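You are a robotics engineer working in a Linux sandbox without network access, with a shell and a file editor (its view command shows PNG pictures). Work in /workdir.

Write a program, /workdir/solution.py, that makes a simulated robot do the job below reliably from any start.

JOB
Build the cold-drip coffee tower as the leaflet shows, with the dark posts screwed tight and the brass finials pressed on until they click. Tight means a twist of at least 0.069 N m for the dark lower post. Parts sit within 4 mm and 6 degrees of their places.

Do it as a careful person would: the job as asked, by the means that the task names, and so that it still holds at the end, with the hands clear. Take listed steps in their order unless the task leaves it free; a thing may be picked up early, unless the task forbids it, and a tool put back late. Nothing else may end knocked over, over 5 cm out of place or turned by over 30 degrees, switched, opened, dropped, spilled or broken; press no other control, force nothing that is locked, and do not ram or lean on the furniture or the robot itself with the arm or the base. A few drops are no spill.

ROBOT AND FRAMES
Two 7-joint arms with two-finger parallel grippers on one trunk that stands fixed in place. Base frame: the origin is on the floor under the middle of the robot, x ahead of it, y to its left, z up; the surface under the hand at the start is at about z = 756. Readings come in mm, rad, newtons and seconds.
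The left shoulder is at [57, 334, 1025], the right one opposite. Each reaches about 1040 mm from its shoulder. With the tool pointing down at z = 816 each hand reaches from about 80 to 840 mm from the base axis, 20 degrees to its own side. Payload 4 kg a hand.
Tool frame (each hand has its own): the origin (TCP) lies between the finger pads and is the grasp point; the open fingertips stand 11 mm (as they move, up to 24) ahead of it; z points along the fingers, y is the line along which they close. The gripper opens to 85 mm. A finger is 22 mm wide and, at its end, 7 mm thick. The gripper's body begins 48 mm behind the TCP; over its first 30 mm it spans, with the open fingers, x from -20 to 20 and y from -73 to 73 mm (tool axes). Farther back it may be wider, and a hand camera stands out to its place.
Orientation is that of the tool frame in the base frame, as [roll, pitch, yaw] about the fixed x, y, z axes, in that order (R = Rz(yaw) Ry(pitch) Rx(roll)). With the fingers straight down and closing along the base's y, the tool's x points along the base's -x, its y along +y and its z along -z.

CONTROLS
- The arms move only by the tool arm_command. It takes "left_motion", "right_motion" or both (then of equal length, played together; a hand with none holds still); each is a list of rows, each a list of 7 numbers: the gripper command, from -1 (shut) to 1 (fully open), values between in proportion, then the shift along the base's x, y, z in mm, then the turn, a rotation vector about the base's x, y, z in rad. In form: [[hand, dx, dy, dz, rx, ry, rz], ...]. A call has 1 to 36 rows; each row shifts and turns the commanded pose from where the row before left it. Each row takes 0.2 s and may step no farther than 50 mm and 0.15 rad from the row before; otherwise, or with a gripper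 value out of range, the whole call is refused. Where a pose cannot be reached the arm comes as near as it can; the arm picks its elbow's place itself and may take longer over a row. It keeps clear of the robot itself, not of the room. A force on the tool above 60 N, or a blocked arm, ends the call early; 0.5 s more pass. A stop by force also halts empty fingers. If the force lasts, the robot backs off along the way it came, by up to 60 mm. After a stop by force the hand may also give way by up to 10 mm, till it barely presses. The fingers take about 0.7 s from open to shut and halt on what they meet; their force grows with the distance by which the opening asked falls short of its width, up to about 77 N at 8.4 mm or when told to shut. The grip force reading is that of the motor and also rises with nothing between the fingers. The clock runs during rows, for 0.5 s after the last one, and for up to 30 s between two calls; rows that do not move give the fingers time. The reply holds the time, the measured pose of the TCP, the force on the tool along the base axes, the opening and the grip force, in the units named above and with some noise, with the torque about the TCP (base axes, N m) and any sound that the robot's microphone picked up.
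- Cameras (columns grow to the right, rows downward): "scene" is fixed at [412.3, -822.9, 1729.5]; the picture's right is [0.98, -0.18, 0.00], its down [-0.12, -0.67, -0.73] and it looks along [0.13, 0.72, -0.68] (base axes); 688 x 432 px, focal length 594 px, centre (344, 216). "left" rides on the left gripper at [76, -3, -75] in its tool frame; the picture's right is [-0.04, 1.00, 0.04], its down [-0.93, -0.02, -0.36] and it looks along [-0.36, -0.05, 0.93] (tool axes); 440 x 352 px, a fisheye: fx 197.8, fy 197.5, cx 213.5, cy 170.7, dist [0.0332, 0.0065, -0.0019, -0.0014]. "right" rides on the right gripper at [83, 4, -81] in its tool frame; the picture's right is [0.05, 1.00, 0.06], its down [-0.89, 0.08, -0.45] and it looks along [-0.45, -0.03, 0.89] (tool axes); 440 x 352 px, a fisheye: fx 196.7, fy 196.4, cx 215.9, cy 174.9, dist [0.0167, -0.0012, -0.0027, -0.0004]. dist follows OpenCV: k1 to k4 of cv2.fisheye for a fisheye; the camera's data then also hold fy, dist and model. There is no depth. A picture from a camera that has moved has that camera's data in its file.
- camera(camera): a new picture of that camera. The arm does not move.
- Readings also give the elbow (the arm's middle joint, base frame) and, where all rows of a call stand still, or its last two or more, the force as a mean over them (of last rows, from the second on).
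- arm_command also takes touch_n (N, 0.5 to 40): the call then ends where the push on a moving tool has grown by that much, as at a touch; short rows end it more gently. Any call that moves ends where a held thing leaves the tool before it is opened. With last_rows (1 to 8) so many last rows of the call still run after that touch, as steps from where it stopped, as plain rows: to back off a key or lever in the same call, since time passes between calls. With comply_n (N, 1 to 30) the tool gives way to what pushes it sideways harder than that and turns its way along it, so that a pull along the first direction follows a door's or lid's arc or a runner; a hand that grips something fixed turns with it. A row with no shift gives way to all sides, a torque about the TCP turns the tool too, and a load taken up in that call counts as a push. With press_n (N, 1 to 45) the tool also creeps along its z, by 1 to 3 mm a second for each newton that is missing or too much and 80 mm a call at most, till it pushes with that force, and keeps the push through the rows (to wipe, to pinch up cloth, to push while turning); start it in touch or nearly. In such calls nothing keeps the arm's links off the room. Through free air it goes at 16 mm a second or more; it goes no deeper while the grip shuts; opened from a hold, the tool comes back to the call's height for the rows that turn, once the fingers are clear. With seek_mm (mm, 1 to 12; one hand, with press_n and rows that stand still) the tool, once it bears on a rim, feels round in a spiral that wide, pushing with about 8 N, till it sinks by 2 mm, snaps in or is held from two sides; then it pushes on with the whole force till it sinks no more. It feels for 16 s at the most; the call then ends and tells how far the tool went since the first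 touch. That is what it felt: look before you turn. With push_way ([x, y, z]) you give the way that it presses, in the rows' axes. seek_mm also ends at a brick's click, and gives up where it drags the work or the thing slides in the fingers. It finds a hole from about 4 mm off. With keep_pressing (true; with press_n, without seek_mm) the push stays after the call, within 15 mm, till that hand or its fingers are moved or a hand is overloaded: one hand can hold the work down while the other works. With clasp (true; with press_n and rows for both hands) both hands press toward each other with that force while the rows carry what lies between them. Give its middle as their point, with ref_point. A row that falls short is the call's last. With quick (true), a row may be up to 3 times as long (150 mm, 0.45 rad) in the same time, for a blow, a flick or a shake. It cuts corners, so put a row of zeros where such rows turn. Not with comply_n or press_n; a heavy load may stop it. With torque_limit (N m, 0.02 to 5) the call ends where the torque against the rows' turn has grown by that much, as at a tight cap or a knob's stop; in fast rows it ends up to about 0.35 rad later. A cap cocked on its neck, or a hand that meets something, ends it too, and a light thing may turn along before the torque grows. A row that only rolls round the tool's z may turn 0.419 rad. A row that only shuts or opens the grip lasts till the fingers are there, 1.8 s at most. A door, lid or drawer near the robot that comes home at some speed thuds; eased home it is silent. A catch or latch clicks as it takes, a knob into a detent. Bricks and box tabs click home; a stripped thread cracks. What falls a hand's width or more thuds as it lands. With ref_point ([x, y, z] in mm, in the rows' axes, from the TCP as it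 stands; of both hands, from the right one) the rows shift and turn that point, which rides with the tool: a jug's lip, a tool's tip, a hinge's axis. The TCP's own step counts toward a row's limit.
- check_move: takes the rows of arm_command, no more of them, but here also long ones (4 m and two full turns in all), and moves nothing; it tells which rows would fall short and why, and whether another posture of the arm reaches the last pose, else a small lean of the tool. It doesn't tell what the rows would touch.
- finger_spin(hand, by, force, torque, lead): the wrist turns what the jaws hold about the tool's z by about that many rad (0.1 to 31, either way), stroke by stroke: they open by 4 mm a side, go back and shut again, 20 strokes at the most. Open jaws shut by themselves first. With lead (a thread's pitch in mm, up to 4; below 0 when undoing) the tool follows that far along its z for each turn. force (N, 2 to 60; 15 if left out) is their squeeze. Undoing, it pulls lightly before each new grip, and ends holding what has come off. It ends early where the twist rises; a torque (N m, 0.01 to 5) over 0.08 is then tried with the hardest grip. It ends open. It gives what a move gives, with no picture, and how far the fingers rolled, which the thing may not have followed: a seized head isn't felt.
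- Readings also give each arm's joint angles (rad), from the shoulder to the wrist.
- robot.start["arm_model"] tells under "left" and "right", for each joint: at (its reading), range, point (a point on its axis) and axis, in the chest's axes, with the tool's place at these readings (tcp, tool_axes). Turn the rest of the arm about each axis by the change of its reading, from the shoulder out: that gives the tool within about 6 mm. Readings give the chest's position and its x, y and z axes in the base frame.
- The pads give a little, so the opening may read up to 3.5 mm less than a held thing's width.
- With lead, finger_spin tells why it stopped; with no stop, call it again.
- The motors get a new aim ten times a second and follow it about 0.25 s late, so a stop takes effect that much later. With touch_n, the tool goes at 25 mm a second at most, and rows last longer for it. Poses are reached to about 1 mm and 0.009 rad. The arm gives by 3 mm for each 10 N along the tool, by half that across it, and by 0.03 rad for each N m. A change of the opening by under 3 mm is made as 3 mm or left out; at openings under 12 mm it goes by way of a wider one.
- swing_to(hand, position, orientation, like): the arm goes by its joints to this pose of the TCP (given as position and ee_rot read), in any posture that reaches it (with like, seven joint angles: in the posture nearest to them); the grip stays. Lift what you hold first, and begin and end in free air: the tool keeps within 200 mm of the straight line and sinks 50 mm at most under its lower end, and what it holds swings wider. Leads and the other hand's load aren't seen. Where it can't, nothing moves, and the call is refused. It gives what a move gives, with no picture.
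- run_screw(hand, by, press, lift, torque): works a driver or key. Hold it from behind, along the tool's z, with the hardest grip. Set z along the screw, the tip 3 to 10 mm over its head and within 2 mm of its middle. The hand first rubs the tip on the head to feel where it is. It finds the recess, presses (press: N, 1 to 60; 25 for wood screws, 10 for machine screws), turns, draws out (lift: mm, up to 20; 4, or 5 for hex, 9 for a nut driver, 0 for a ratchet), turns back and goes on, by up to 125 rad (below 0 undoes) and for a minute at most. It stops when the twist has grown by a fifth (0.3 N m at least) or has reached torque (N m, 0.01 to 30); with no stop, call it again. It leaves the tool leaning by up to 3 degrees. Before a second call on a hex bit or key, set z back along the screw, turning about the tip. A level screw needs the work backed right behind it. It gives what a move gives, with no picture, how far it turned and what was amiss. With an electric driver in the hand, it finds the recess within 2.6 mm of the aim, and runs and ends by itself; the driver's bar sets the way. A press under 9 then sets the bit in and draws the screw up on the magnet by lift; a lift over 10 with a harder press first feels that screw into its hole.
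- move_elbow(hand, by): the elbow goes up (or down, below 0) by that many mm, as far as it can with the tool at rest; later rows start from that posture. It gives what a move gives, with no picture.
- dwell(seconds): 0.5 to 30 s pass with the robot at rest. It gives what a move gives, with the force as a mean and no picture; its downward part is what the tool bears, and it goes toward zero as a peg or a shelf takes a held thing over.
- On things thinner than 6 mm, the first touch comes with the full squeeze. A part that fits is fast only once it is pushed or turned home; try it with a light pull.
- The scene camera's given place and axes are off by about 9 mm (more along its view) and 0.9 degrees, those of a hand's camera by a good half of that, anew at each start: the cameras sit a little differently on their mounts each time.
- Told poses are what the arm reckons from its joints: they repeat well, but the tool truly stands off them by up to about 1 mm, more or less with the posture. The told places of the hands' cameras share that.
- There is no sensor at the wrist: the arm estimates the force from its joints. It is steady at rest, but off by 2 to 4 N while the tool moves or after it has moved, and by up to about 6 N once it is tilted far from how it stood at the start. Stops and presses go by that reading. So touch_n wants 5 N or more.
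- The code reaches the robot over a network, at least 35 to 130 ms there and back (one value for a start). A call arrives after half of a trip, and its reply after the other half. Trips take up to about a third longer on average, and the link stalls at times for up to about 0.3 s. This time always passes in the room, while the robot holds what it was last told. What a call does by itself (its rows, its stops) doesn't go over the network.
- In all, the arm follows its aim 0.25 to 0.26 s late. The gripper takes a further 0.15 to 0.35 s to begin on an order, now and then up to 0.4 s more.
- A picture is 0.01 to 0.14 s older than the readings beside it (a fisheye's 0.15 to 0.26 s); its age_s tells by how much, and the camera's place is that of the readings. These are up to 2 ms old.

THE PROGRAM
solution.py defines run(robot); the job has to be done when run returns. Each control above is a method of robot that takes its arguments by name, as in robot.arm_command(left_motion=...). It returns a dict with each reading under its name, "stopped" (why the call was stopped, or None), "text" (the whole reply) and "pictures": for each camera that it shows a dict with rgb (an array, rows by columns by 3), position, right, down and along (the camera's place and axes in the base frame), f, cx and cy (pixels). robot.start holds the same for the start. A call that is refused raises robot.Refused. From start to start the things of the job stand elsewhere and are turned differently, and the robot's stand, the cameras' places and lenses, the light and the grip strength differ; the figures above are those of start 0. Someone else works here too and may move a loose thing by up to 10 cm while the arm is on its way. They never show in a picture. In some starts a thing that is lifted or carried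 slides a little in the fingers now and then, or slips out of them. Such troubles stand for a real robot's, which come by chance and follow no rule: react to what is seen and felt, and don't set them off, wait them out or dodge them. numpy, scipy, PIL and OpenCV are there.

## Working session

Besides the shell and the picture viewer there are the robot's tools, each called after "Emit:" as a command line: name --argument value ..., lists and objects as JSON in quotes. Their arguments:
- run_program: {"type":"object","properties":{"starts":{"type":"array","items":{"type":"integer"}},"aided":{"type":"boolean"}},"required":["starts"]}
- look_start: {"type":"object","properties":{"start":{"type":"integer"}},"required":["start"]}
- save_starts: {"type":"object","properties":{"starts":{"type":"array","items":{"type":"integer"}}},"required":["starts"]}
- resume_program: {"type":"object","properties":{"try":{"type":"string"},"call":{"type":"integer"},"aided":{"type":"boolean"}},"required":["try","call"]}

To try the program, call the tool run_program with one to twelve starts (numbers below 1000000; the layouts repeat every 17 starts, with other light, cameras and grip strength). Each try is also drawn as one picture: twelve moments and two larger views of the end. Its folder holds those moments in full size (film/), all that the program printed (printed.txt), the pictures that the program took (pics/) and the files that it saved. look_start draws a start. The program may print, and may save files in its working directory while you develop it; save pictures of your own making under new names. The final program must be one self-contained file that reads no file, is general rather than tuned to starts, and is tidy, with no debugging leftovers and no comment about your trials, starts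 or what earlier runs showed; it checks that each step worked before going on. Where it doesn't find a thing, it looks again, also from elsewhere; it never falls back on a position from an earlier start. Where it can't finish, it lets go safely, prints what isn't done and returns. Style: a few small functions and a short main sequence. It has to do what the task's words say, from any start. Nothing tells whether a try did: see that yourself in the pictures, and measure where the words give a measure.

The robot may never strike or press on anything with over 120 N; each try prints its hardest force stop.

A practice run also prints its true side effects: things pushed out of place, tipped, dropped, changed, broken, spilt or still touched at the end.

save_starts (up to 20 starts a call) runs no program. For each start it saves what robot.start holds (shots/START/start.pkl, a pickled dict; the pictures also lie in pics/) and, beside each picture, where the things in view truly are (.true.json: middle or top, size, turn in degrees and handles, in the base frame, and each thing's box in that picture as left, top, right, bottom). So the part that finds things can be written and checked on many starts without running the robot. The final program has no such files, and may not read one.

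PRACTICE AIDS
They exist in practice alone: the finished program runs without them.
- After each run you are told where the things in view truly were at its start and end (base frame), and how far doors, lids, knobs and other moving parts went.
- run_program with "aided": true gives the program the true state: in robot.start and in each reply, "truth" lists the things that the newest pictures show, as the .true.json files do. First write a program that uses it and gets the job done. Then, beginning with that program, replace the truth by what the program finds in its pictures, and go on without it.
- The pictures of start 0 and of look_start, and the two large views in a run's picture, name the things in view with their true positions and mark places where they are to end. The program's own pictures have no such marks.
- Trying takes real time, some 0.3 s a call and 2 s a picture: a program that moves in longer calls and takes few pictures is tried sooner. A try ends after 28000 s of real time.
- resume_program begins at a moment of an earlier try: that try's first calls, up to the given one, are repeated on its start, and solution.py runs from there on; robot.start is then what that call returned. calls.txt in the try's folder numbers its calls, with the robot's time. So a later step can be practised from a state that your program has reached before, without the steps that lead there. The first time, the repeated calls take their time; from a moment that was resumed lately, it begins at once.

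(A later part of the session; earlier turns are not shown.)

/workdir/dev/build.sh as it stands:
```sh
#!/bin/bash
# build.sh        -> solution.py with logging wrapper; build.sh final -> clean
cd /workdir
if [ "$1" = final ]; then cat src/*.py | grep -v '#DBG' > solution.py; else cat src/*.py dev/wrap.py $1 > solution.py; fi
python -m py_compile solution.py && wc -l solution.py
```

Emit:
run_program --starts '[82,83,84,85,86,87,88,89,90,91,92,93]'

```text
start 82: the program ran to its end; ended at 1766 s after 595 calls; force stops 0; side effects: none; picture: runs/029_start82/film.png
truly, at the start (base frame, mm): tower base middle [520.0, 45.0, 778.0], turned -89.0 degrees; pale upper post middle [487.0, -131.0, 828.0], turned -116.0 degrees; pale upper post middle [483.0, -204.0, 828.0], turned -1.0 degrees; pale upper post middle [507.0, -270.0, 828.0], turned -136.0 degrees; round shelf middle [611.0, 237.0, 777.0], turned -89.0 degrees; round shelf middle [458.0, 367.0, 777.0], turned -67.0 degrees; small glass carafe middle [422.0, 203.0, 801.0], turned -89.0 degrees; china funnel middle [738.0, -226.0, 761.0], turned 166.0 degrees; glass brew chamber middle [684.0, 20.0, 803.0], turned -166.0 degrees; lift-out filter middle [392.0, -256.0, 809.0], turned 32.0 degrees; glass water globe middle [644.0, 396.0, 808.0], turned -89.0 degrees; globe lid middle [644.0, -297.0, 775.0], turned 75.0 degrees; dark lower post middle [409.0, -122.0, 836.0], turned -26.0 degrees; brass finial middle [452.0, -319.0, 773.0], turned -148.0 degrees; dark lower post middle [395.0, -198.0, 836.0], turned 128.0 degrees; brass finial middle [507.0, -312.0, 773.0], turned 112.0 degrees
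truly, at the end (base frame, mm): tower base middle [521.0, 45.0, 778.0], turned -89.0 degrees; pale upper post middle [487.0, 102.0, 971.0], turned -75.0 degrees; pale upper post middle [587.0, 47.0, 971.0], turned 40.0 degrees; round shelf middle [521.0, 45.0, 899.0], turned 151.0 degrees; round shelf middle [521.0, 45.0, 1024.0], turned 31.0 degrees; small glass carafe middle [521.0, 45.0, 823.0], turned 114.0 degrees; china funnel middle [521.0, 45.0, 865.0], turned -113.0 degrees; glass brew chamber middle [521.0, 45.0, 929.0], turned 167.0 degrees; lift-out filter middle [521.0, 45.0, 939.0], turned -136.0 degrees; glass water globe middle [522.0, 45.0, 1058.0], turned -67.0 degrees; globe lid middle [522.0, 45.0, 1113.0], turned 36.0 degrees; dark lower post middle [489.0, -13.0, 858.0], turned 86.0 degrees; brass finial middle [587.0, 47.0, 1042.0], turned -27.0 degrees; dark lower post middle [587.0, 47.0, 858.0], turned 140.0 degrees; brass finial middle [487.0, 102.0, 1042.0], turned 74.0 degrees; dark lower post middle [487.0, 101.0, 858.0], turned 162.0 degrees

start 83: the program ran to its end; ended at 1766 s after 586 calls; force stops 0; side effects: none; picture: runs/029_start83/film.png
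truly, at the start (base frame, mm): tower base middle [479.0, 195.0, 788.0], turned -82.0 degrees; pale upper post middle [478.0, 32.0, 835.0], turned -82.0 degrees; pale upper post middle [460.0, -26.0, 835.0], turned -32.0 degrees; pale upper post middle [499.0, -91.0, 835.0], turned 127.0 degrees; round shelf middle [542.0, 387.0, 787.0], turned -82.0 degrees; round shelf middle [363.0, 484.0, 787.0], turned 147.0 degrees; small glass carafe middle [368.0, 333.0, 809.0], turned -82.0 degrees; china funnel middle [646.0, -145.0, 783.0], turned -48.0 degrees; glass brew chamber middle [558.0, 86.0, 811.0], turned -75.0 degrees; lift-out filter middle [532.0, -12.0, 817.0], turned -173.0 degrees; glass water globe middle [556.0, 540.0, 816.0], turned -82.0 degrees; globe lid middle [501.0, -143.0, 785.0], turned 58.0 degrees; dark lower post middle [403.0, 22.0, 843.0], turned -82.0 degrees; brass finial middle [417.0, -188.0, 782.0], turned 179.0 degrees; dark lower post middle [401.0, -22.0, 843.0], turned 50.0 degrees; brass finial middle [398.0, -135.0, 782.0], turned 138.0 degrees
truly, at the end (base frame, mm): tower base middle [479.0, 196.0, 788.0], turned -82.0 degrees; pale upper post middle [440.0, 245.0, 971.0], turned 58.0 degrees; round shelf middle [479.0, 196.0, 902.0], turned -82.0 degrees; round shelf middle [479.0, 196.0, 1021.0], turned -82.0 degrees; glass brew chamber middle [479.0, 196.0, 930.0], turned -155.0 degrees; glass water globe middle [479.0, 196.0, 1054.0], turned -164.0 degrees; globe lid middle [478.0, 196.0, 1105.0], turned -83.0 degrees; brass finial middle [455.0, 138.0, 1038.0], turned -153.0 degrees; brass finial middle [440.0, 245.0, 1038.0], turned -164.0 degrees; brass finial middle [541.0, 204.0, 1038.0], turned -38.0 degrees

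start 84: the program ran to its end; ended at 1810 s after 592 calls; force stops 0; side effects: none; picture: runs/029_start84/film.png
truly, at the start (base frame, mm): tower base middle [549.0, -137.0, 784.0], turned -101.0 degrees; pale upper post middle [494.0, -291.0, 831.0], turned -101.0 degrees; pale upper post middle [471.0, -336.0, 831.0], turned -100.0 degrees; pale upper post middle [485.0, -409.0, 831.0], turned 169.0 degrees; round shelf middle [672.0, 23.0, 783.0], turned -101.0 degrees; round shelf middle [553.0, 175.0, 783.0], turned 72.0 degrees; small glass carafe middle [489.0, 30.0, 806.0], turned -101.0 degrees; china funnel middle [578.0, -505.0, 779.0], turned -137.0 degrees; glass brew chamber middle [672.0, -237.0, 807.0], turned -125.0 degrees; lift-out filter middle [560.0, -339.0, 813.0], turned -175.0 degrees; glass water globe middle [735.0, 164.0, 812.0], turned -101.0 degrees; globe lid middle [628.0, -422.0, 781.0], turned 10.0 degrees; dark lower post middle [420.0, -276.0, 839.0], turned -101.0 degrees; brass finial middle [514.0, -508.0, 779.0], turned 32.0 degrees; dark lower post middle [405.0, -356.0, 839.0], turned -52.0 degrees; brass finial middle [341.0, -329.0, 765.0], turned 84.0 degrees
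truly, at the end (base frame, mm): tower base middle [549.0, -137.0, 784.0], turned -102.0 degrees; pale upper post middle [508.0, -183.0, 968.0], turned -112.0 degrees; pale upper post middle [611.0, -149.0, 968.0], turned -173.0 degrees; pale upper post middle [530.0, -77.0, 968.0], turned -63.0 degrees; round shelf middle [550.0, -137.0, 1017.0], turned -102.0 degrees; round shelf middle [550.0, -137.0, 899.0], turned -102.0 degrees; small glass carafe middle [550.0, -137.0, 827.0], turned 47.0 degrees; glass brew chamber middle [550.0, -136.0, 927.0], turned -128.0 degrees; lift-out filter middle [550.0, -137.0, 937.0], turned -117.0 degrees; glass water globe middle [550.0, -137.0, 1050.0], turned -104.0 degrees; dark lower post middle [508.0, -183.0, 860.0], turned 6.0 degrees; brass finial middle [508.0, -183.0, 1034.0], turned 91.0 degrees; dark lower post middle [530.0, -77.0, 860.0], turned -94.0 degrees; brass finial middle [530.0, -77.0, 1034.0], turned 112.0 degrees; dark lower post middle [611.0, -149.0, 860.0], turned -41.0 degrees; brass finial middle [611.0, -149.0, 1034.0], turned -169.0 degrees

start 85: the program ran to its end; ended at 1880 s after 626 calls; force stops 0; side effects: none; picture: runs/029_start85/film.png
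truly, at the start (base frame, mm): tower base middle [593.0, 133.0, 786.0], turned -78.0 degrees; pale upper post middle [604.0, -50.0, 835.0], turned -129.0 degrees; pale upper post middle [626.0, -118.0, 835.0], turned 119.0 degrees; pale upper post middle [631.0, -172.0, 835.0], turned -73.0 degrees; round shelf middle [645.0, 338.0, 785.0], turned -78.0 degrees; round shelf middle [459.0, 419.0, 785.0], turned 155.0 degrees; small glass carafe middle [467.0, 268.0, 809.0], turned -78.0 degrees; china funnel middle [761.0, -85.0, 781.0], turned -117.0 degrees; glass brew chamber middle [709.0, 203.0, 810.0], turned -100.0 degrees; lift-out filter middle [770.0, -18.0, 817.0], turned 135.0 degrees; glass water globe middle [646.0, 499.0, 815.0], turned -78.0 degrees; globe lid middle [670.0, -66.0, 783.0], turned -101.0 degrees; dark lower post middle [543.0, -53.0, 843.0], turned 112.0 degrees; brass finial middle [829.0, -139.0, 780.0], turned 96.0 degrees; dark lower post middle [535.0, -127.0, 843.0], turned 48.0 degrees; brass finial middle [685.0, -143.0, 780.0], turned -178.0 degrees
truly, at the end (base frame, mm): tower base middle [594.0, 133.0, 786.0], turned -78.0 degrees; pale upper post middle [550.0, 182.0, 978.0], turned -118.0 degrees; pale upper post middle [573.0, 71.0, 978.0], turned -91.0 degrees; round shelf middle [594.0, 132.0, 906.0], turned -78.0 degrees; round shelf middle [594.0, 133.0, 1030.0], turned 42.0 degrees; small glass carafe middle [594.0, 133.0, 830.0], turned -101.0 degrees; glass brew chamber middle [595.0, 132.0, 935.0], turned -100.0 degrees; glass water globe middle [595.0, 134.0, 1065.0], turned -157.0 degrees; globe lid middle [596.0, 133.0, 1119.0], turned -110.0 degrees; dark lower post middle [573.0, 71.0, 865.0],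 turned -86.0 degrees; brass finial middle [550.0, 182.0, 1048.0], turned 128.0 degrees; dark lower post middle [550.0, 182.0, 865.0], turned -90.0 degrees; brass finial middle [573.0, 71.0, 1048.0], turned -177.0 degrees

start 86: the program ran to its end; ended at 1782 s after 613 calls; force stops 0; side effects: none; picture: runs/029_start86/film.png
truly, at the start (base frame, mm): tower base middle [555.0, 215.0, 785.0], turned -77.0 degrees; pale upper post middle [567.0, 56.0, 831.0], turned -77.0 degrees; pale upper post middle [583.0, 19.0, 831.0], turned -126.0 degrees; pale upper post middle [601.0, -66.0, 831.0], turned -130.0 degrees; round shelf middle [601.0, 406.0, 784.0], turned -77.0 degrees; round shelf middle [453.0, 490.0, 784.0], turned 118.0 degrees; small glass carafe middle [436.0, 339.0, 806.0], turned -77.0 degrees; china funnel middle [712.0, 18.0, 780.0], turned 136.0 degrees; glass brew chamber middle [657.0, 49.0, 808.0], turned 151.0 degrees; lift-out filter middle [807.0, -14.0, 803.0], turned -8.0 degrees; glass water globe middle [601.0, 556.0, 812.0], turned -77.0 degrees; globe lid middle [739.0, -100.0, 782.0], turned 120.0 degrees; dark lower post middle [495.0, 40.0, 839.0], turned -77.0 degrees; brass finial middle [502.0, -138.0, 780.0], turned -21.0 degrees; dark lower post middle [483.0, -4.0, 839.0], turned -107.0 degrees; brass finial middle [640.0, -63.0, 780.0], turned -124.0 degrees
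truly, at the end (base frame, mm): tower base middle [554.0, 214.0, 785.0], turned -77.0 degrees; pale upper post middle [512.0, 259.0, 964.0], turned -14.0 degrees; pale upper post middle [536.0, 156.0, 964.0], turned -62.0 degrees; pale upper post middle [613.0, 228.0, 964.0], turned -97.0 degrees; round shelf middle [554.0, 214.0, 897.0], turned 163.0 degrees; round shelf middle [554.0, 214.0, 1012.0], turned -77.0 degrees; small glass carafe middle [554.0, 214.0, 827.0], turned -65.0 degrees; glass brew chamber middle [555.0, 214.0, 924.0], turned -149.0 degrees; glass water globe middle [555.0, 213.0, 1044.0], turned -176.0 degrees; globe lid middle [554.0, 214.0, 1095.0], turned -137.0 degrees; dark lower post middle [512.0, 259.0, 859.0], turned 31.0 degrees; brass finial middle [512.0, 259.0, 1029.0], turned -18.0 degrees; dark lower post middle [536.0, 156.0, 859.0], turned 100.0 degrees; brass finial middle [613.0, 228.0, 1029.0], turned -151.0 degrees; brass finial middle [536.0, 156.0, 1029.0], turned 40.0 degrees

start 87: the program ran to its end; ended at 1909 s after 624 calls; force stops 0; side effects: none; picture: runs/029_start87/film.png
truly, at the start (base frame, mm): tower base middle [624.0, -32.0, 778.0], turned -100.0 degrees; pale upper post middle [575.0, -183.0, 824.0], turned -100.0 degrees; pale upper post middle [574.0, -250.0, 824.0], turned -102.0 degrees; pale upper post middle [564.0, -302.0, 824.0], turned -96.0 degrees; round shelf middle [740.0, 126.0, 778.0], turned -100.0 degrees; round shelf middle [601.0, 266.0, 778.0], turned -2.0 degrees; small glass carafe middle [563.0, 128.0, 800.0], turned -100.0 degrees; china funnel middle [614.0, -293.0, 774.0], turned -122.0 degrees; glass brew chamber middle [689.0, -241.0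, 801.0], turned -47.0 degrees; lift-out filter middle [467.0, -352.0, 807.0], turned -85.0 degrees; glass water globe middle [799.0, 264.0, 806.0], turned -100.0 degrees; globe lid middle [664.0, -379.0, 776.0], turned -148.0 degrees; dark lower post middle [502.0, -171.0, 832.0], turned -100.0 degrees; brass finial middle [764.0, -331.0, 762.0], turned 46.0 degrees; dark lower post middle [507.0, -225.0, 832.0], turned -77.0 degrees; brass finial middle [418.0, -321.0, 762.0], turned -165.0 degrees
truly, at the end (base frame, mm): tower base middle [626.0, -32.0, 778.0], turned -100.0 degrees; pale upper post middle [606.0, 25.0, 957.0], turned -110.0 degrees; round shelf middle [626.0, -33.0, 1006.0], turned -100.0 degrees; round shelf middle [627.0, -32.0, 890.0], turned 140.0 degrees; small glass carafe middle [627.0, -32.0, 820.0], turned 131.0 degrees; glass brew chamber middle [627.0, -32.0, 918.0], turned -68.0 degrees; glass water globe middle [627.0, -33.0, 1038.0], turned -91.0 degrees; globe lid middle [628.0, -32.0, 1088.0], turned 172.0 degrees; dark lower post middle [586.0, -79.0, 852.0], turned 163.0 degrees; brass finial middle [606.0, 25.0, 1022.0], turned 34.0 degrees; dark lower post middle [606.0, 25.0, 852.0], turned 95.0 degrees; brass finial middle [686.0, -43.0, 1022.0], turned 5.0 degrees; dark lower post middle [686.0, -43.0, 852.0], turned -112.0 degrees; brass finial middle [587.0, -79.0, 1022.0], turned 132.0 degrees

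start 88: the program ran to its end; ended at 1909 s after 654 calls; force stops 0; side effects: none; picture: runs/029_start88/film.png
truly, at the start (base frame, mm): tower base middle [495.0, 94.0, 774.0], turned -89.0 degrees; pale upper post middle [470.0, -88.0, 821.0], turned -81.0 degrees; pale upper post middle [450.0, -125.0, 821.0], turned -139.0 degrees; pale upper post middle [494.0, -175.0, 821.0], turned 0.0 degrees; round shelf middle [584.0, 277.0, 773.0], turned -89.0 degrees; round shelf middle [438.0, 372.0, 773.0], turned -59.0 degrees; small glass carafe middle [402.0, 246.0, 796.0], turned -89.0 degrees; china funnel middle [517.0, -249.0, 769.0], turned 24.0 degrees; glass brew chamber middle [640.0, 71.0, 797.0], turned -170.0 degrees; lift-out filter middle [419.0, -238.0, 803.0], turned -58.0 degrees; glass water globe middle [617.0, 429.0, 802.0], turned -89.0 degrees; globe lid middle [647.0, -177.0, 771.0], turned -110.0 degrees; dark lower post middle [397.0, -70.0, 829.0], turned -89.0 degrees; brass finial middle [363.0, -206.0, 769.0], turned -83.0 degrees; dark lower post middle [401.0, -105.0, 829.0], turned 11.0 degrees; brass finial middle [477.0, -276.0, 769.0], turned -4.0 degrees
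truly, at the end (base frame, mm): tower base middle [509.0, 93.0, 774.0], turned -95.0 degrees; pale upper post middle [482.0, 150.0, 959.0], turned -106.0 degrees; pale upper post middle [572.0, 88.0, 959.0], turned -76.0 degrees; pale upper post middle [473.0, 41.0, 959.0], turned -59.0 degrees; round shelf middle [509.0, 92.0, 890.0], turned 145.0 degrees; round shelf middle [509.0, 93.0, 1009.0], turned 145.0 degrees; small glass carafe middle [510.0, 93.0, 817.0], turned 136.0 degrees; glass brew chamber middle [509.0, 93.0, 918.0], turned -145.0 degrees; lift-out filter middle [509.0, 93.0, 928.0], turned -36.0 degrees; glass water globe middle [509.0, 93.0, 1042.0], turned -54.0 degrees; globe lid middle [510.0, 93.0, 1095.0], turned -4.0 degrees; dark lower post middle [473.0, 41.0, 850.0], turned 144.0 degrees; brass finial middle [482.0, 150.0, 1026.0], turned -138.0 degrees; dark lower post middle [482.0, 150.0, 850.0], turned -143.0 degrees; brass finial middle [572.0, 88.0, 1026.0], turned -49.0 degrees; dark lower post middle [572.0, 88.0, 850.0], turned -62.0 degrees

start 89: the program ran to its end; ended at 1826 s after 598 calls; force stops 0; side effects: none; picture: runs/029_start89/film.png
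truly, at the start (base frame, mm): tower base middle [619.0, 118.0, 779.0], turned -83.0 degrees; pale upper post middle [605.0, -56.0, 827.0], turned -14.0 degrees; pale upper post middle [630.0, -95.0, 827.0], turned 45.0 degrees; pale upper post middle [615.0, -183.0, 827.0], turned 157.0 degrees; round shelf middle [687.0, 314.0, 778.0], turned -83.0 degrees; round shelf middle [508.0, 413.0, 778.0], turned -153.0 degrees; small glass carafe middle [507.0, 261.0, 801.0], turned -83.0 degrees; china funnel middle [855.0, -144.0, 762.0], turned 5.0 degrees; glass brew chamber middle [792.0, 41.0, 803.0], turned -73.0 degrees; lift-out filter middle [514.0, -165.0, 809.0], turned 7.0 degrees; glass water globe middle [703.0, 472.0, 808.0], turned -83.0 degrees; globe lid middle [737.0, -52.0, 776.0], turned 15.0 degrees; dark lower post middle [524.0, -64.0, 836.0], turned 153.0 degrees; brass finial middle [661.0, -167.0, 773.0], turned -139.0 degrees; dark lower post middle [548.0, -135.0, 836.0], turned -177.0 degrees; brass finial middle [749.0, -135.0, 773.0], turned -81.0 degrees
truly, at the end (base frame, mm): tower base middle [619.0, 116.0, 779.0], turned -84.0 degrees; pale upper post middle [581.0, 168.0, 968.0], turned 11.0 degrees; pale upper post middle [683.0, 123.0, 968.0], turned 1.0 degrees; pale upper post middle [593.0, 57.0, 968.0], turned -88.0 degrees; round shelf middle [620.0, 116.0, 897.0], turned -84.0 degrees; round shelf middle [620.0, 116.0, 1019.0], turned 36.0 degrees; small glass carafe middle [620.0, 116.0, 823.0], turned 33.0 degrees; glass brew chamber middle [620.0, 116.0, 926.0], turned -156.0 degrees; lift-out filter middle [621.0, 115.0, 936.0], turned 54.0 degrees; glass water globe middle [620.0, 116.0, 1053.0], turned -98.0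 degrees; globe lid middle [621.0, 116.0, 1107.0], turned -19.0 degrees; dark lower post middle [593.0, 57.0, 857.0], turned 114.0 degrees; brass finial middle [582.0, 168.0, 1037.0], turned -153.0 degrees; dark lower post middle [581.0, 168.0, 857.0], turned -125.0 degrees; brass finial middle [593.0, 57.0, 1037.0], turned -64.0 degrees; dark lower post middle [683.0, 123.0, 857.0], turned 62.0 degrees

start 90: the program ran to its end; ended at 1758 s after 603 calls; force stops 0; side effects: none; picture: runs/029_start90/film.png
truly, at the start (base frame, mm): tower base middle [487.0, 72.0, 778.0], turned -93.0 degrees; pale upper post middle [440.0, -114.0, 827.0], turned 40.0 degrees; pale upper post middle [444.0, -168.0, 827.0], turned 170.0 degrees; pale upper post middle [456.0, -200.0, 827.0], turned 121.0 degrees; round shelf middle [591.0, 255.0, 777.0], turned -93.0 degrees; round shelf middle [421.0, 375.0, 777.0], turned -146.0 degrees; small glass carafe middle [401.0, 235.0, 801.0], turned -93.0 degrees; china funnel middle [672.0, -215.0, 767.0], turned -116.0 degrees; glass brew chamber middle [575.0, -85.0, 803.0], turned 78.0 degrees; lift-out filter middle [442.0, -294.0, 809.0], turned 88.0 degrees; glass water globe middle [636.0, 409.0, 808.0], turned -93.0 degrees; globe lid middle [578.0, -308.0, 775.0], turned 91.0 degrees; dark lower post middle [366.0, -113.0, 836.0], turned 171.0 degrees; brass finial middle [314.0, -159.0, 761.0], turned 109.0 degrees; dark lower post middle [350.0, -155.0, 836.0], turned 114.0 degrees; brass finial middle [608.0, -133.0, 773.0], turned -152.0 degrees
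truly, at the end (base frame, mm): tower base middle [485.0, 74.0, 778.0], turned -97.0 degrees; pale upper post middle [459.0, 134.0, 970.0], turned 43.0 degrees; pale upper post middle [445.0, 22.0, 970.0], turned -77.0 degrees; pale upper post middle [549.0, 66.0, 970.0], turned -176.0 degrees; round shelf middle [484.0, 74.0, 898.0], turned 23.0 degrees; round shelf middle [484.0, 74.0, 1022.0], turned 23.0 degrees; small glass carafe middle [482.0, 73.0, 823.0], turned 99.0 degrees; glass brew chamber middle [484.0, 74.0, 928.0], turned 140.0 degrees; lift-out filter middle [484.0, 74.0, 938.0], turned -99.0 degrees; glass water globe middle [485.0, 74.0, 1057.0], turned -70.0 degrees; globe lid middle [485.0, 74.0, 1111.0], turned -136.0 degrees; dark lower post middle [445.0, 22.0, 858.0], turned -98.0 degrees; brass finial middle [459.0, 134.0, 1040.0], turned -99.0 degrees; dark lower post middle [550.0, 66.0, 858.0], turned 137.0 degrees; brass finial middle [445.0, 22.0, 1040.0], turned -29.0 degrees; dark lower post middle [459.0, 134.0, 858.0], turned -32.0 degrees

start 91: the program ran to its end; ended at 1712 s after 590 calls; force stops 0; side effects: none; picture: runs/029_start91/film.png
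truly, at the start (base frame, mm): tower base middle [561.0, 142.0, 773.0], turned -88.0 degrees; pale upper post middle [554.0, -36.0, 821.0], turned 125.0 degrees; pale upper post middle [544.0, -93.0, 821.0], turned 29.0 degrees; pale upper post middle [524.0, -144.0, 821.0], turned -103.0 degrees; round shelf middle [647.0, 328.0, 772.0], turned -88.0 degrees; round shelf middle [492.0, 425.0, 772.0], turned -24.0 degrees; small glass carafe middle [465.0, 293.0, 795.0], turned -88.0 degrees; china funnel middle [741.0, -134.0, 768.0], turned 166.0 degrees; glass brew chamber middle [688.0, 38.0, 797.0], turned -25.0 degrees; lift-out filter middle [661.0, -76.0, 803.0], turned 153.0 degrees; glass water globe middle [677.0, 482.0, 802.0], turned -88.0 degrees; globe lid middle [680.0, -197.0, 770.0], turned -167.0 degrees; dark lower post middle [444.0, -38.0, 829.0], turned -83.0 degrees; brass finial middle [596.0, -146.0, 768.0], turned -44.0 degrees; dark lower post middle [458.0, -74.0, 829.0], turned -86.0 degrees; brass finial middle [495.0, -221.0, 768.0], turned -105.0 degrees
truly, at the end (base frame, mm): tower base middle [564.0, 145.0, 773.0], turned -90.0 degrees; pale upper post middle [531.0, 90.0, 960.0], turned 165.0 degrees; pale upper post middle [532.0, 200.0, 960.0], turned 96.0 degrees; pale upper post middle [627.0, 144.0, 960.0], turned -55.0 degrees; round shelf middle [564.0, 145.0, 890.0], turned -90.0 degrees; round shelf middle [564.0, 145.0, 1011.0], turned 149.0 degrees; small glass carafe middle [564.0, 144.0, 817.0], turned -71.0 degrees; china funnel middle [564.0, 144.0, 857.0], turned -143.0 degrees; glass brew chamber middle [564.0, 144.0, 919.0], turned 4.0 degrees; lift-out filter middle [565.0, 144.0, 929.0], turned 143.0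 degrees; glass water globe middle [565.0, 144.0, 1044.0], turned -80.0 degrees; globe lid middle [565.0, 145.0, 1096.0], turned 163.0 degrees; dark lower post middle [532.0, 200.0, 850.0], turned -46.0 degrees; brass finial middle [627.0, 144.0, 1028.0], turned -104.0 degrees; dark lower post middle [531.0, 90.0, 851.0], turned 160.0 degrees; brass finial middle [531.0, 90.0, 1028.0], turned -86.0 degrees

start 92: the program ran to its end; ended at 1891 s after 651 calls; force stops 0; side effects: none; picture: runs/029_start92/film.png
truly, at the start (base frame, mm): tower base middle [557.0, 137.0, 775.0], turned -81.0 degrees; pale upper post middle [560.0, -24.0, 822.0], turned -81.0 degrees; pale upper post middle [570.0, -67.0, 822.0], turned 153.0 degrees; pale upper post middle [570.0, -146.0, 822.0], turned 144.0 degrees; round shelf middle [616.0, 327.0, 774.0], turned -81.0 degrees; round shelf middle [449.0, 422.0, 774.0], turned 77.0 degrees; small glass carafe middle [445.0, 271.0, 797.0], turned -81.0 degrees; china funnel middle [601.0, -201.0, 771.0], turned -29.0 degrees; glass brew chamber middle [698.0, 90.0, 798.0], turned 159.0 degrees; lift-out filter middle [796.0, -87.0, 793.0], turned -38.0 degrees; glass water globe middle [626.0, 479.0, 803.0], turned -81.0 degrees; globe lid middle [734.0, -153.0, 772.0], turned 166.0 degrees; dark lower post middle [486.0, -36.0, 830.0], turned -81.0 degrees; brass finial middle [469.0, -100.0, 770.0], turned -174.0 degrees; dark lower post middle [502.0, -104.0, 830.0], turned -113.0 degrees; brass finial middle [529.0, -90.0, 770.0], turned -76.0 degrees
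truly, at the end (base frame, mm): tower base middle [562.0, 140.0, 775.0], turned -85.0 degrees; pale upper post middle [536.0, 84.0, 957.0], turned -15.0 degrees; pale upper post middle [527.0, 191.0, 957.0], turned -172.0 degrees; pale upper post middle [624.0, 145.0, 957.0], turned 163.0 degrees; round shelf middle [563.0, 139.0, 889.0], turned 35.0 degrees; round shelf middle [562.0, 140.0, 1006.0], turned -85.0 degrees; small glass carafe middle [563.0, 139.0, 817.0], turned -5.0 degrees; glass brew chamber middle [563.0, 140.0, 916.0], turned 174.0 degrees; glass water globe middle [562.0, 140.0, 1038.0], turned -56.0 degrees; globe lid middle [563.0, 141.0, 1089.0], turned -99.0 degrees; dark lower post middle [527.0, 191.0, 850.0], turned 88.0 degrees; brass finial middle [536.0, 84.0, 1022.0], turned 152.0 degrees; dark lower post middle [624.0, 145.0, 850.0], turned 148.0 degrees; brass finial middle [527.0, 191.0, 1022.0], turned 72.0 degrees; dark lower post middle [536.0, 84.0, 850.0], turned 66.0 degrees; brass finial middle [623.0, 145.0, 1022.0], turned 156.0 degrees

start 93: the program ran to its end; ended at 3853 s after 1403 calls; force stops 0; side effects: none; picture: runs/029_start93/film.png
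truly, at the start (base frame, mm): tower base middle [622.0, -114.0, 789.0], turned -95.0 degrees; pale upper post middle [586.0, -270.0, 836.0], turned -95.0 degrees; pale upper post middle [569.0, -323.0, 836.0], turned 79.0 degrees; pale upper post middle [561.0, -361.0, 836.0], turned 53.0 degrees; round shelf middle [725.0, 55.0, 788.0], turned -95.0 degrees; round shelf middle [586.0, 193.0, 788.0], turned -162.0 degrees; small glass carafe middle [546.0, 42.0, 811.0], turned -95.0 degrees; china funnel middle [663.0, -344.0, 785.0], turned 37.0 degrees; glass brew chamber middle [817.0, -202.0, 800.0], turned -86.0 degrees; lift-out filter middle [621.0, -466.0, 818.0], turned 93.0 degrees; glass water globe middle [772.0, 199.0, 817.0], turned -95.0 degrees; globe lid middle [701.0, -438.0, 787.0], turned -77.0 degrees; dark lower post middle [511.0, -264.0, 843.0], turned -95.0 degrees; brass finial middle [614.0, -304.0, 784.0], turned 157.0 degrees; dark lower post middle [501.0, -310.0, 843.0], turned -38.0 degrees; brass finial middle [723.0, -312.0, 784.0], turned -112.0 degrees
truly, at the end (base frame, mm): tower base middle [621.0, -114.0, 789.0], turned -96.0 degrees; pale upper post middle [585.0, -164.0, 970.0], turned -141.0 degrees; pale upper post middle [682.0, -120.0, 970.0], turned 58.0 degrees; pale upper post middle [596.0, -58.0, 970.0], turned 14.0 degrees; round shelf middle [621.0, -114.0, 1019.0], turned -96.0 degrees; round shelf middle [621.0, -114.0, 902.0], turned 144.0 degrees; small glass carafe middle [621.0, -114.0, 831.0], turned -131.0 degrees; china funnel middle [621.0, -113.0, 871.0], turned 151.0 degrees; glass brew chamber middle [622.0, -115.0, 930.0], turned -144.0 degrees; lift-out filter middle [622.0, -116.0, 940.0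], turned 118.0 degrees; glass water globe middle [771.0, 199.0, 817.0], turned -95.0 degrees; globe lid middle [700.0, -438.0, 787.0], turned -77.0 degrees; dark lower post middle [585.0, -164.0, 864.0], turned 88.0 degrees; brass finial middle [585.0, -164.0, 1037.0], turned -66.0 degrees; dark lower post middle [596.0, -57.0, 864.0], turned -146.0 degrees; brass finial middle [596.0, -58.0, 1037.0], turned 152.0 degrees
Not done: finial, globe, lid. Stopped at the first of these: it was not found.
```

View /workdir/runs/029_start93/film.png

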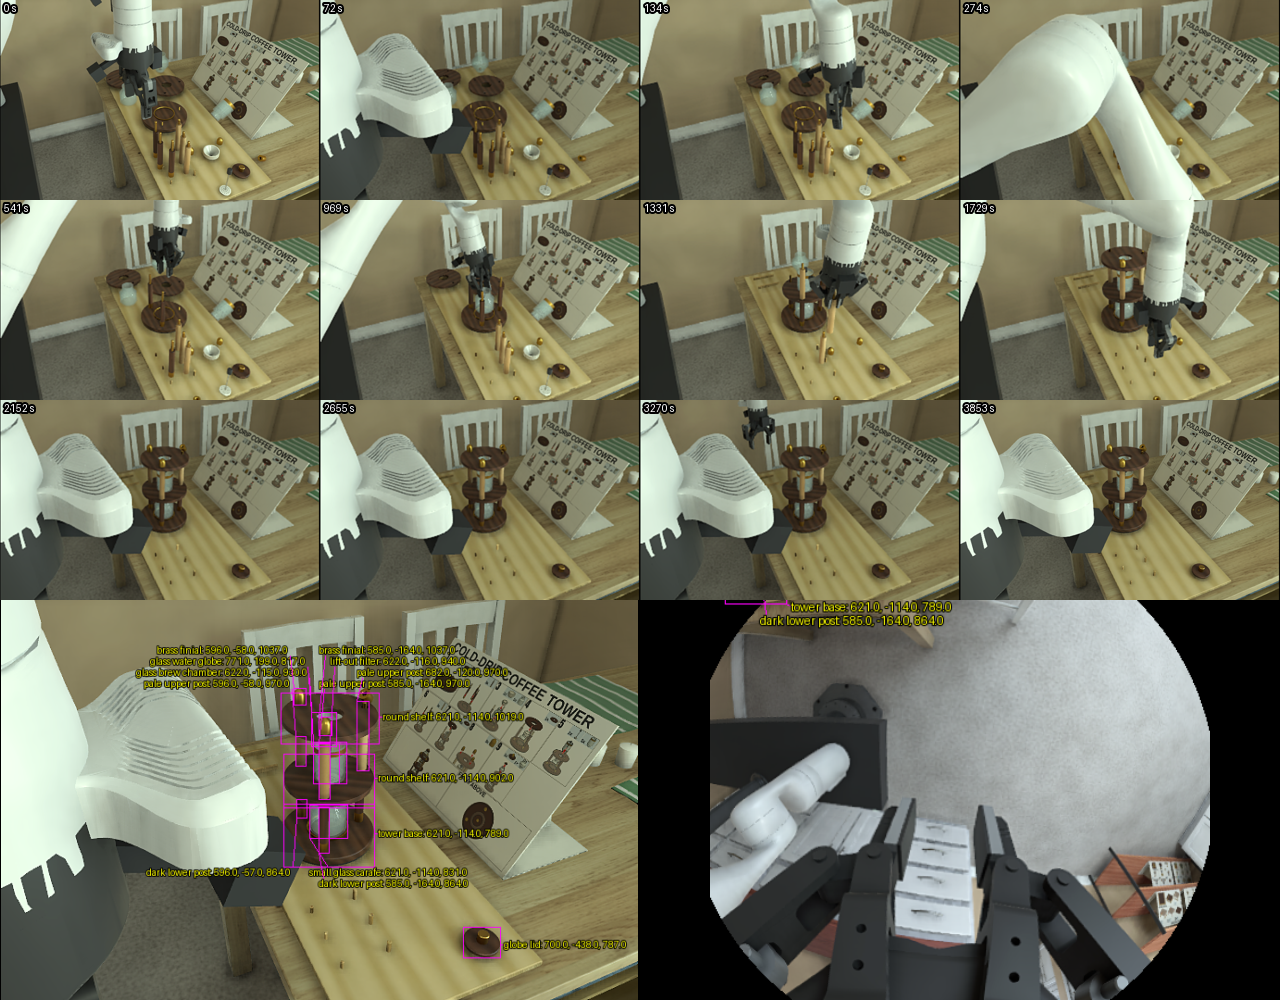

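```bash
cd /workdir; ls runs/029_start93 runs/029_start93/film; ls runs/029_start93/pics | wc -l; head -n 5 runs/029_start93/calls.txt | cut -c1-300; cat runs/029_start93/printed.txt; cat dev/common.py; cat dev/wrap.py; cat dev/resume.py
```

```text
runs/029_start93:
calls.txt
film
film.png
pics
printed.txt
solution.py

runs/029_start93/film:
00_0s.png
01_72s.png
02_134s.png
03_274s.png
04_541s.png
05_969s.png
06_1331s.png
07_1729s.png
08_2152s.png
09_2655s.png
10_3270s.png
11_3853s.png
1130
1 7.8 s arm_command
2 11.9 s arm_command
3 23.0 s swing_to
4 30.8 s arm_command
5 32.9 s arm_command
Not done: finial, globe, lid. Stopped at the first of these: it was not found.
import sys, glob, pickle, time, json
sys.path.insert(0, '/workdir/dev')
for f in sorted(glob.glob('/workdir/src/*.py')): exec(compile(open(f).read(), f, 'exec'))
np.set_printoptions(suppress=True, precision=2, linewidth=160)
KIND = {'tower base': 'base', 'pale upper post': 'pale post', 'dark lower post': 'dark post', 'round shelf': 'shelf', 'small glass carafe': 'carafe', 'china funnel': 'funnel',
        'glass brew chamber': 'chamber', 'lift-out filter': 'filter', 'glass water globe': 'globe', 'globe lid': 'lid', 'brass finial': 'finial'}
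def mkview(p, err=np.zeros(6)):
    r, s = p['r'], p['side']
    v = View(p, (np.array(r[s + '_position']), Rotation.from_euler('xyz', r[s + '_ee_rot']).as_matrix()), r[s + '_width'], err); v.side = s
    return v
def true_parts(truth):
    s = [t for t in truth if t['name'] == 'tower base'][0]['size'][0] / 170
    return [Part(KIND[t['name']], np.array([*t['centre'][:2], t['foot_top_z'][0]]), turn(UP * np.radians(t['yaw'] + 90)), s) for t in truth if t['tilt'] == 0 and t['name'] in KIND]
def draw(v, parts, k=2, box=None, col=(0, 255, 0)):
    im = cv2.resize(v.picture['rgb'], None, fx=k, fy=k, interpolation=cv2.INTER_CUBIC)
    for p in parts:
        for u in v.project(p.outline(v.eye)[0]):
            x, y = np.round((u + .5) * k - .5).astype(int)
            if 0 <= x < im.shape[1] and 0 <= y < im.shape[0]: im[y, x] = col
    if box is not None:
        c = (v.project(box[0]) * k).astype(int); h = box[1]
        im = np.pad(im, ((2000, 2000), (2000, 2000), (0, 0)))[2000 + c[1] - h:2000 + c[1] + h, 2000 + c[0] - h:2000 + c[0] + h]
    return im[::-1, ::-1].copy()
def sheet(ims, n, name='/workdir/dev/a.png'):
    ims = list(ims) + [0 * ims[0]] * (-len(ims) % n)
    cv2.imwrite(name, np.vstack([np.hstack(ims[i:i + n]) for i in range(0, len(ims), n)])[:, :, ::-1])
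def load9(s):
    D = pickle.load(open(f'/workdir/runs/009_start{s}/pics.pkl', 'rb')); E = pickle.load(open('/workdir/dev/cal9.pkl', 'rb'))
    V = []
    for p in D['pics']:
        v = mkview(p, E[s, p['side']])
        if all(np.linalg.norm(v.eye - w.eye) > 10 for w in V): V.append(v)
    return V, true_parts(D['start']['truth']), D['start']['truth']
S10 = [5, 8, 9, 10, 11, 12, 13, 14, 15, 16]
def load10(s):
    import os
    D = pickle.load(open(f'/workdir/runs/010_start{s}/pics.pkl', 'rb')); V = []
    for p in D['pics']:
        v = View(p['picture'], p['tool'], p['opening'], np.zeros(6)); v.side = p['side']; V.append(v)
    f = f'/workdir/runs/010_start{s}/cal.pkl'
    if not os.path.exists(f):
        E = {}; P = {}
        for side in ('left', 'right'):
            E[side], pairs = calibrate([v for v in V if v.side == side]); P[side] = triangulate(pairs)
        pickle.dump((E, P), open(f, 'wb'))
    E, P = pickle.load(open(f, 'rb'))
    for v in V: v.correct(E[v.side])
    return V, true_parts(D['truth']), D['truth'], P
def load_run(name):
    return pickle.load(open(f'/workdir/runs/{name}/views.pkl', 'rb'))
def view_of(p):
    pic = dict(p['picture']); pic['rgb'] = cv2.imdecode(pic['rgb'], 1)
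    return View(pic, (np.array(p['position']), Rotation.from_euler('xyz', p['rot']).as_matrix()), p['opening'], p['state']['error'][p['side']])
def truth_of(p, part):
    c = [t for t in p['truth'] if KIND.get(t['name']) == part.kind]
    t = min(c, key=lambda t: np.linalg.norm(t['centre'] - part.middle), default=None)
    return t if t and np.linalg.norm(t['centre'] - part.middle) < 30 else None
def log(*a, quiet=False):
    if not quiet: print(*[round(float(x), 2) if isinstance(x, (float, np.floating)) else x for x in a])
def truth_error(p): return ''
class Rb: pass
def bench_at(name, n, P=None):
    """bench state at the first picture with call number >= n; also all records"""
    P = P or load_run(name); p = [p for p in P if p['n'] >= n and p['state']['built']][0]; S = p['state']; first = [p for p in P if p['state']['built']][0]['state']
    r = Rb(); r.start = pickle.load(open(f"/workdir/shots/{int(name.split('start')[1]) % 17}/start.pkl", 'rb'))
    B = Bench(r); B.home = Part(**first['built'][0]); B.table = S['table']; B.built = [Part(**d) for d in S['built']]; B.loose = [Part(**d) for d in S['loose']]
    B.risers = [d['foot'] for d in first['loose'] if d['kind'] == 'shelf']
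    for f in S['fixed']: b = object.__new__(Part if 'kind' in f else Box); b.__dict__ = f; B.fixed.append(b)
    if len(B.fixed) == 2: B.fixed += [replace(Part(**d), kind='peg') for d in first['loose'] if 'post' in d['kind']]
    for q in P: q['state']['error'] = S['error']
    return B, P
def views_in(B, P, a, b):
    V = [view_of(p) for p in P if a <= p['n'] <= b]
    for v in V: v.classify(B.home.at(grid(*np.linspace(*BOARD, 30)[1:-1, :2].T, [0])))
    return V
def survey_views(B, P, board=False):
    V = views_in(B, P, 0, max(p['n'] for p in P if not p['state']['built']))
    if not board:
        for v in V: v.classify(grid(np.arange(450, 720, 15), np.arange(-300, 350, 15), [765]))
    return V


# ---- development wrapper
import pickle as _pickle, time as _time, traceback as _tb
np.set_printoptions(suppress=True, precision=1, linewidth=200)
_KIND = {'tower base': 'base', 'pale upper post': 'pale post', 'dark lower post': 'dark post', 'round shelf': 'shelf', 'small glass carafe': 'carafe', 'china funnel': 'funnel',
         'glass brew chamber': 'chamber', 'lift-out filter': 'filter', 'glass water globe': 'globe', 'globe lid': 'lid', 'brass finial': 'finial'}
_S = dict(n=0, truth=[], f=None, pics=[], last=None)


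def log(*a, quiet=False):
    print(f"[{_S['n']}]" + ' ~' * bool(quiet), *[round(float(x), 2) if isinstance(x, (float, np.floating)) else x for x in a], file=_S['f'], flush=True)


def truth_error(part):
    c = [t for t in _S['truth'] if _KIND.get(t['name']) == part.kind]
    if not c: return 'T?'
    t = min(c, key=lambda t: np.linalg.norm(t['centre'] - part.middle))
    e = t['centre'] - part.middle
    if np.linalg.norm(e) > 30: return 'T?'
    if t['tilt'] < 3: e[2] = t['foot_top_z'][0] - part.foot[2]
    return f"T{e}" + (f"t{t['tilt']}" if t['tilt'] else '')


class _Proxy:
    def __init__(self, robot): self._r = robot

    def __getattr__(self, name):
        f = getattr(self._r, name)
        if name in ('start', 'Refused'): return f

        def call(**kw):
            r = f(**kw); _S['n'] += 1
            if r.get('truth'): _S['truth'] = r['truth']
            if name == 'camera':
                s, q = kw['camera'], _S['last']; p = dict(r['pictures'][s]); p['rgb'] = cv2.imencode('.png', p['rgb'])[1]
                _S['pics'].append(dict(n=_S['n'], picture=p, side=s, truth=_S['truth'], opening=q.get(s + '_width'), position=q.get(s + '_position'), rot=q.get(s + '_ee_rot'), state=_state()))
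                return r
            _S['last'] = r
            s = kw.get('hand') or ('left' if 'left_motion' in kw else 'right')
            extra = [l for l in r['text'].split('\n') if l and not l.startswith(('left', 'right', 'chest', 'time', 'truth', 'stops so far'))]
            if name != 'dwell' or extra:
                rows = kw.get(s + '_motion'); opts = {k: v for k, v in kw.items() if k in ('touch_n', 'press_n', 'seek_mm', 'comply_n', 'by', 'torque_limit')}
                log('   .', name[:6], s[0], f"{len(rows)}r g{(rows[-1][0] + 1) * 42.5:.0f}" if rows else '', opts or '', f"t{r['time']:.0f}", np.array(r[s + '_position']), 'F', np.array(r[s + '_force']), 'w', r[s + '_width'], r[s + '_gripper_force'], 'q3', r[s + '_joint angles'][2], 'q7', r[s + '_joint angles'][6], 'tz', r[s + '_torque'][2], extra or '')
            return r
        return call


def _state():
    b = _S.get('bench')
    return b and dict(error={a.side: a.camera_error for a in b.arms}, load={a.side: a.load and dict(a.load.__dict__) for a in b.arms}, table=b.table, fixed=[dict(f.__dict__) for f in b.fixed],
                      built=[dict(p.__dict__) for p in b.built], loose=[dict(p.__dict__) for p in b.loose])


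_run, _init = run, Bench.__init__


def _init2(self, robot): _init(self, robot); _S['bench'] = self


Bench.__init__ = _init2


def run(robot):
    _S['f'] = open('log.txt', 'w'); t0 = _time.process_time()
    try:
        _run(_Proxy(robot))
    except Exception:
        log(_tb.format_exc()); print(_tb.format_exc()[-300:])
    finally:
        log('cpu', _time.process_time() - t0)
        _pickle.dump(_S['pics'], open('views.pkl', 'wb'))
# resume.py run n first_step inserted [count]: solution.py that goes on from the state at the first picture >= n
from common import *
import base64, subprocess
name,n,first,ins=sys.argv[1],*map(int,sys.argv[2:5]); count=int(sys.argv[5]) if sys.argv[5:] else 99
B,P=bench_at(name,n); p=[p for p in P if p['n']>=n][0]
lens={q['side']:(np.array(q['picture']['position'])-q['position'])@Rotation.from_euler('xyz',q['rot']).as_matrix() for q in P}
def plain(x): return {k:plain(v) for k,v in x.items()} if isinstance(x,dict) else [plain(v) for v in x] if isinstance(x,(list,tuple)) else np.asarray(x).tolist() if isinstance(x,(np.ndarray,np.generic)) else x
D=plain(dict(S=p['state'],home=B.home.__dict__,risers=B.risers,lens=lens,side=p['side'],rest={a.side:a.rest[0] for a in B.arms}))
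open('/tmp/res.py','w').write(f'''
_D = {D!r}
def _part(d): return Part(d['kind'], np.array(d['foot']), np.array(d['R']), d['scale'])
def _run(robot):
    robot.start['pictures'] = {{k: dict(position=np.zeros(3), along=X) for k in ('scene', 'left', 'right')}}
    bench = Bench(robot); S = _D['S']
    for a in bench.arms: a.lens = np.array(_D['lens'][a.side]); a.camera_error = np.array(S['error'][a.side]); a.rest = np.array(_D['rest'][a.side]), a.rest[1]; a.grip = a.opening = min(85, max(a.width, 30))
    if _D['side'] == 'right': bench.arms.reverse()
    bench.home, bench.table, bench.risers = _part(_D['home']), S['table'], list(map(np.array, _D['risers']))
    bench.built, bench.loose = list(map(_part, S['built'])), list(map(_part, S['loose']))
    for f in S['fixed']: b = Box.__new__(Box); b.__dict__ = {{k: np.array(v) for k, v in f.items()}}; bench.fixed.append(_part(f) if 'kind' in f else b)
    bench.arms[0].clicks = sum(p.kind == 'finial' for p in bench.built) - ({ins} and bench.built[-1].kind == 'finial')
    try:
        for k, step in enumerate(STEPS[{first}:][:{count}]):
            bench.grasps, bench.inserted = [], bool({ins}) and k == 0
            persist(bench, add_part, step)
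    except Setback as s: print('NOT DONE', s)
    withdraw(bench)
''')
subprocess.run(['/workdir/dev/build.sh','/tmp/res.py'])
```

```bash
cd /workdir/runs/029_start93; python - <<'E'
import cv2, numpy as np
ims=[cv2.imread(f'film/{n}.png') for n in ('00_0s','06_1331s','07_1729s','08_2152s')]
print(ims[0].shape)
ims=[cv2.resize(i[60:432,250:688],None,fx=1.6,fy=1.6,interpolation=cv2.INTER_CUBIC) for i in ims]
cv2.imwrite('/workdir/dev/a.png',np.vstack([np.hstack(ims[:2]),np.hstack(ims[2:])]))
E
awk '$2>1480 && $2<1960' calls.txt | awk '{printf "%s:%s:%s ", $1,$2,substr($4,1,3)}'; echo; ls pics | head -n 12
```

```text
(400, 640, 3)
462:1483.4:arm 463:1483.5:cam 464:1487.5:arm 465:1487.6:cam 466:1491.4:arm 467:1491.5:cam 468:1501.4:arm 469:1504.7:swi 470:1508.6:arm 471:1508.7:cam 472:1512.6:arm 473:1512.6:cam 474:1516.5:arm 475:1516.6:cam 476:1522.5:arm 477:1522.6:cam 478:1523.4:arm 479:1526.0:arm 480:1530.1:arm 481:1530.2:cam 482:1534.0:arm 483:1534.1:cam 484:1538.0:arm 485:1538.0:cam 486:1542.7:arm 487:1542.8:cam 488:1546.7:arm 489:1546.7:cam 490:1550.6:arm 491:1550.6:cam 492:1555.5:arm 493:1555.5:cam 494:1559.4:arm 495:1559.5:cam 496:1563.4:arm 497:1563.4:cam 498:1571.4:arm 499:1571.5:cam 500:1573.5:arm 501:1575.4:arm 502:1575.4:cam 503:1578.5:arm 504:1583.1:arm 505:1583.2:cam 506:1584.6:arm 507:1587.9:arm 508:1589.2:arm 509:1591.2:arm 510:1594.5:arm 511:1594.6:cam 512:1598.4:arm 513:1598.5:cam 514:1602.4:arm 515:1602.5:cam 516:1604.5:arm 517:1604.6:cam 518:1608.5:arm 519:1608.5:cam 520:1612.4:arm 521:1612.4:cam 522:1617.6:arm 523:1617.7:cam 524:1621.5:arm 525:1621.6:cam 526:1625.5:arm 527:1625.5:cam 528:1631.3:arm 529:1631.4:cam 530:1632.3:arm 531:1634.8:arm 532:1636.3:mov 533:1640.4:arm 534:1640.5:cam 535:1644.3:arm 536:1644.4:cam 537:1648.2:arm 538:1648.3:cam 539:1653.1:arm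 540:1653.1:cam 541:1657.0:arm 542:1657.1:cam 543:1660.9:arm 544:1661.0:cam 545:1665.0:arm 546:1665.1:cam 547:1669.0:arm 548:1669.0:cam 549:1672.9:arm 550:1672.9:cam 551:1680.8:arm 552:1680.8:cam 553:1681.7:arm 554:1684.4:arm 555:1688.5:arm 556:1688.6:cam 557:1692.5:arm 558:1692.6:cam 559:1696.4:arm 560:1696.5:cam 561:1701.1:arm 562:1701.2:cam 563:1705.0:arm 564:1705.1:cam 565:1709.0:arm 566:1709.0:cam 567:1714.1:arm 568:1714.2:cam 569:1718.0:arm 570:1718.1:cam 571:1721.9:arm 572:1722.0:cam 573:1724.9:arm 574:1725.0:cam 575:1728.8:arm 576:1728.9:cam 577:1732.8:arm 578:1732.8:cam 579:1738.1:arm 580:1738.2:cam 581:1742.0:arm 582:1742.1:cam 583:1746.0:arm 584:1746.0:cam 585:1752.0:arm 586:1752.1:cam 587:1754.1:arm 588:1755.8:arm 589:1755.9:cam 590:1758.8:arm 591:1762.4:arm 592:1762.5:cam 593:1764.0:arm 594:1767.4:arm 595:1768.8:arm 596:1770.8:arm 597:1772.9:mov 598:1774.6:arm 599:1774.6:cam 600:1778.5:arm 601:1778.5:cam 602:1782.4:arm 603:1782.5:cam 604:1784.6:arm 605:1784.6:cam 606:1788.5:arm 607:1788.6:cam 608:1792.4:arm 609:1792.5:cam 610:1799.4:arm 611:1802.7:swi 612:1810.6:arm 613:1811.5:arm 614:1811.6:cam 615:1815.5:arm 616:1815.6:cam 617:1819.4:arm 618:1819.5:cam 619:1832.5:arm 620:1833.5:arm 621:1835.0:swi 622:1840.2:arm 623:1840.2:cam 624:1841.1:arm 625:1843.7:arm 626:1848.0:arm 627:1848.1:cam 628:1851.9:arm 629:1852.0:cam 630:1855.8:arm 631:1855.9:cam 632:1860.7:arm 633:1860.8:cam 634:1864.7:arm 635:1864.7:cam 636:1868.6:arm 637:1868.7:cam 638:1873.5:arm 639:1873.5:cam 640:1877.4:arm 641:1877.5:cam 642:1881.3:arm 643:1881.4:cam 644:1886.8:arm 645:1886.8:cam 646:1888.9:arm 647:1890.7:arm 648:1890.7:cam 649:1893.6:arm 650:1897.8:arm 651:1897.9:cam 652:1899.4:arm 653:1902.0:arm 654:1905.6:arm 655:1907.7:arm 656:1907.8:cam 657:1909.4:arm 658:1910.8:arm 659:1914.3:arm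 660:1925.0:arm 661:1927.1:arm 662:1928.1:arm 663:1933.6:arm 664:1933.6:cam 665:1934.9:arm 666:1938.6:arm 667:1939.8:arm 668:1942.6:arm 669:1946.7:arm 670:1946.8:cam 671:1950.6:arm 672:1950.7:cam 673:1954.5:arm 674:1954.6:cam 675:1957.2:arm 676:1957.3:cam 
000_left.json
000_left.png
000_right.json
000_right.png
000_scene.json
000_scene.png
012_left.json
012_left.png
015_left.json
015_left.png
017_left.json
017_left.png
```

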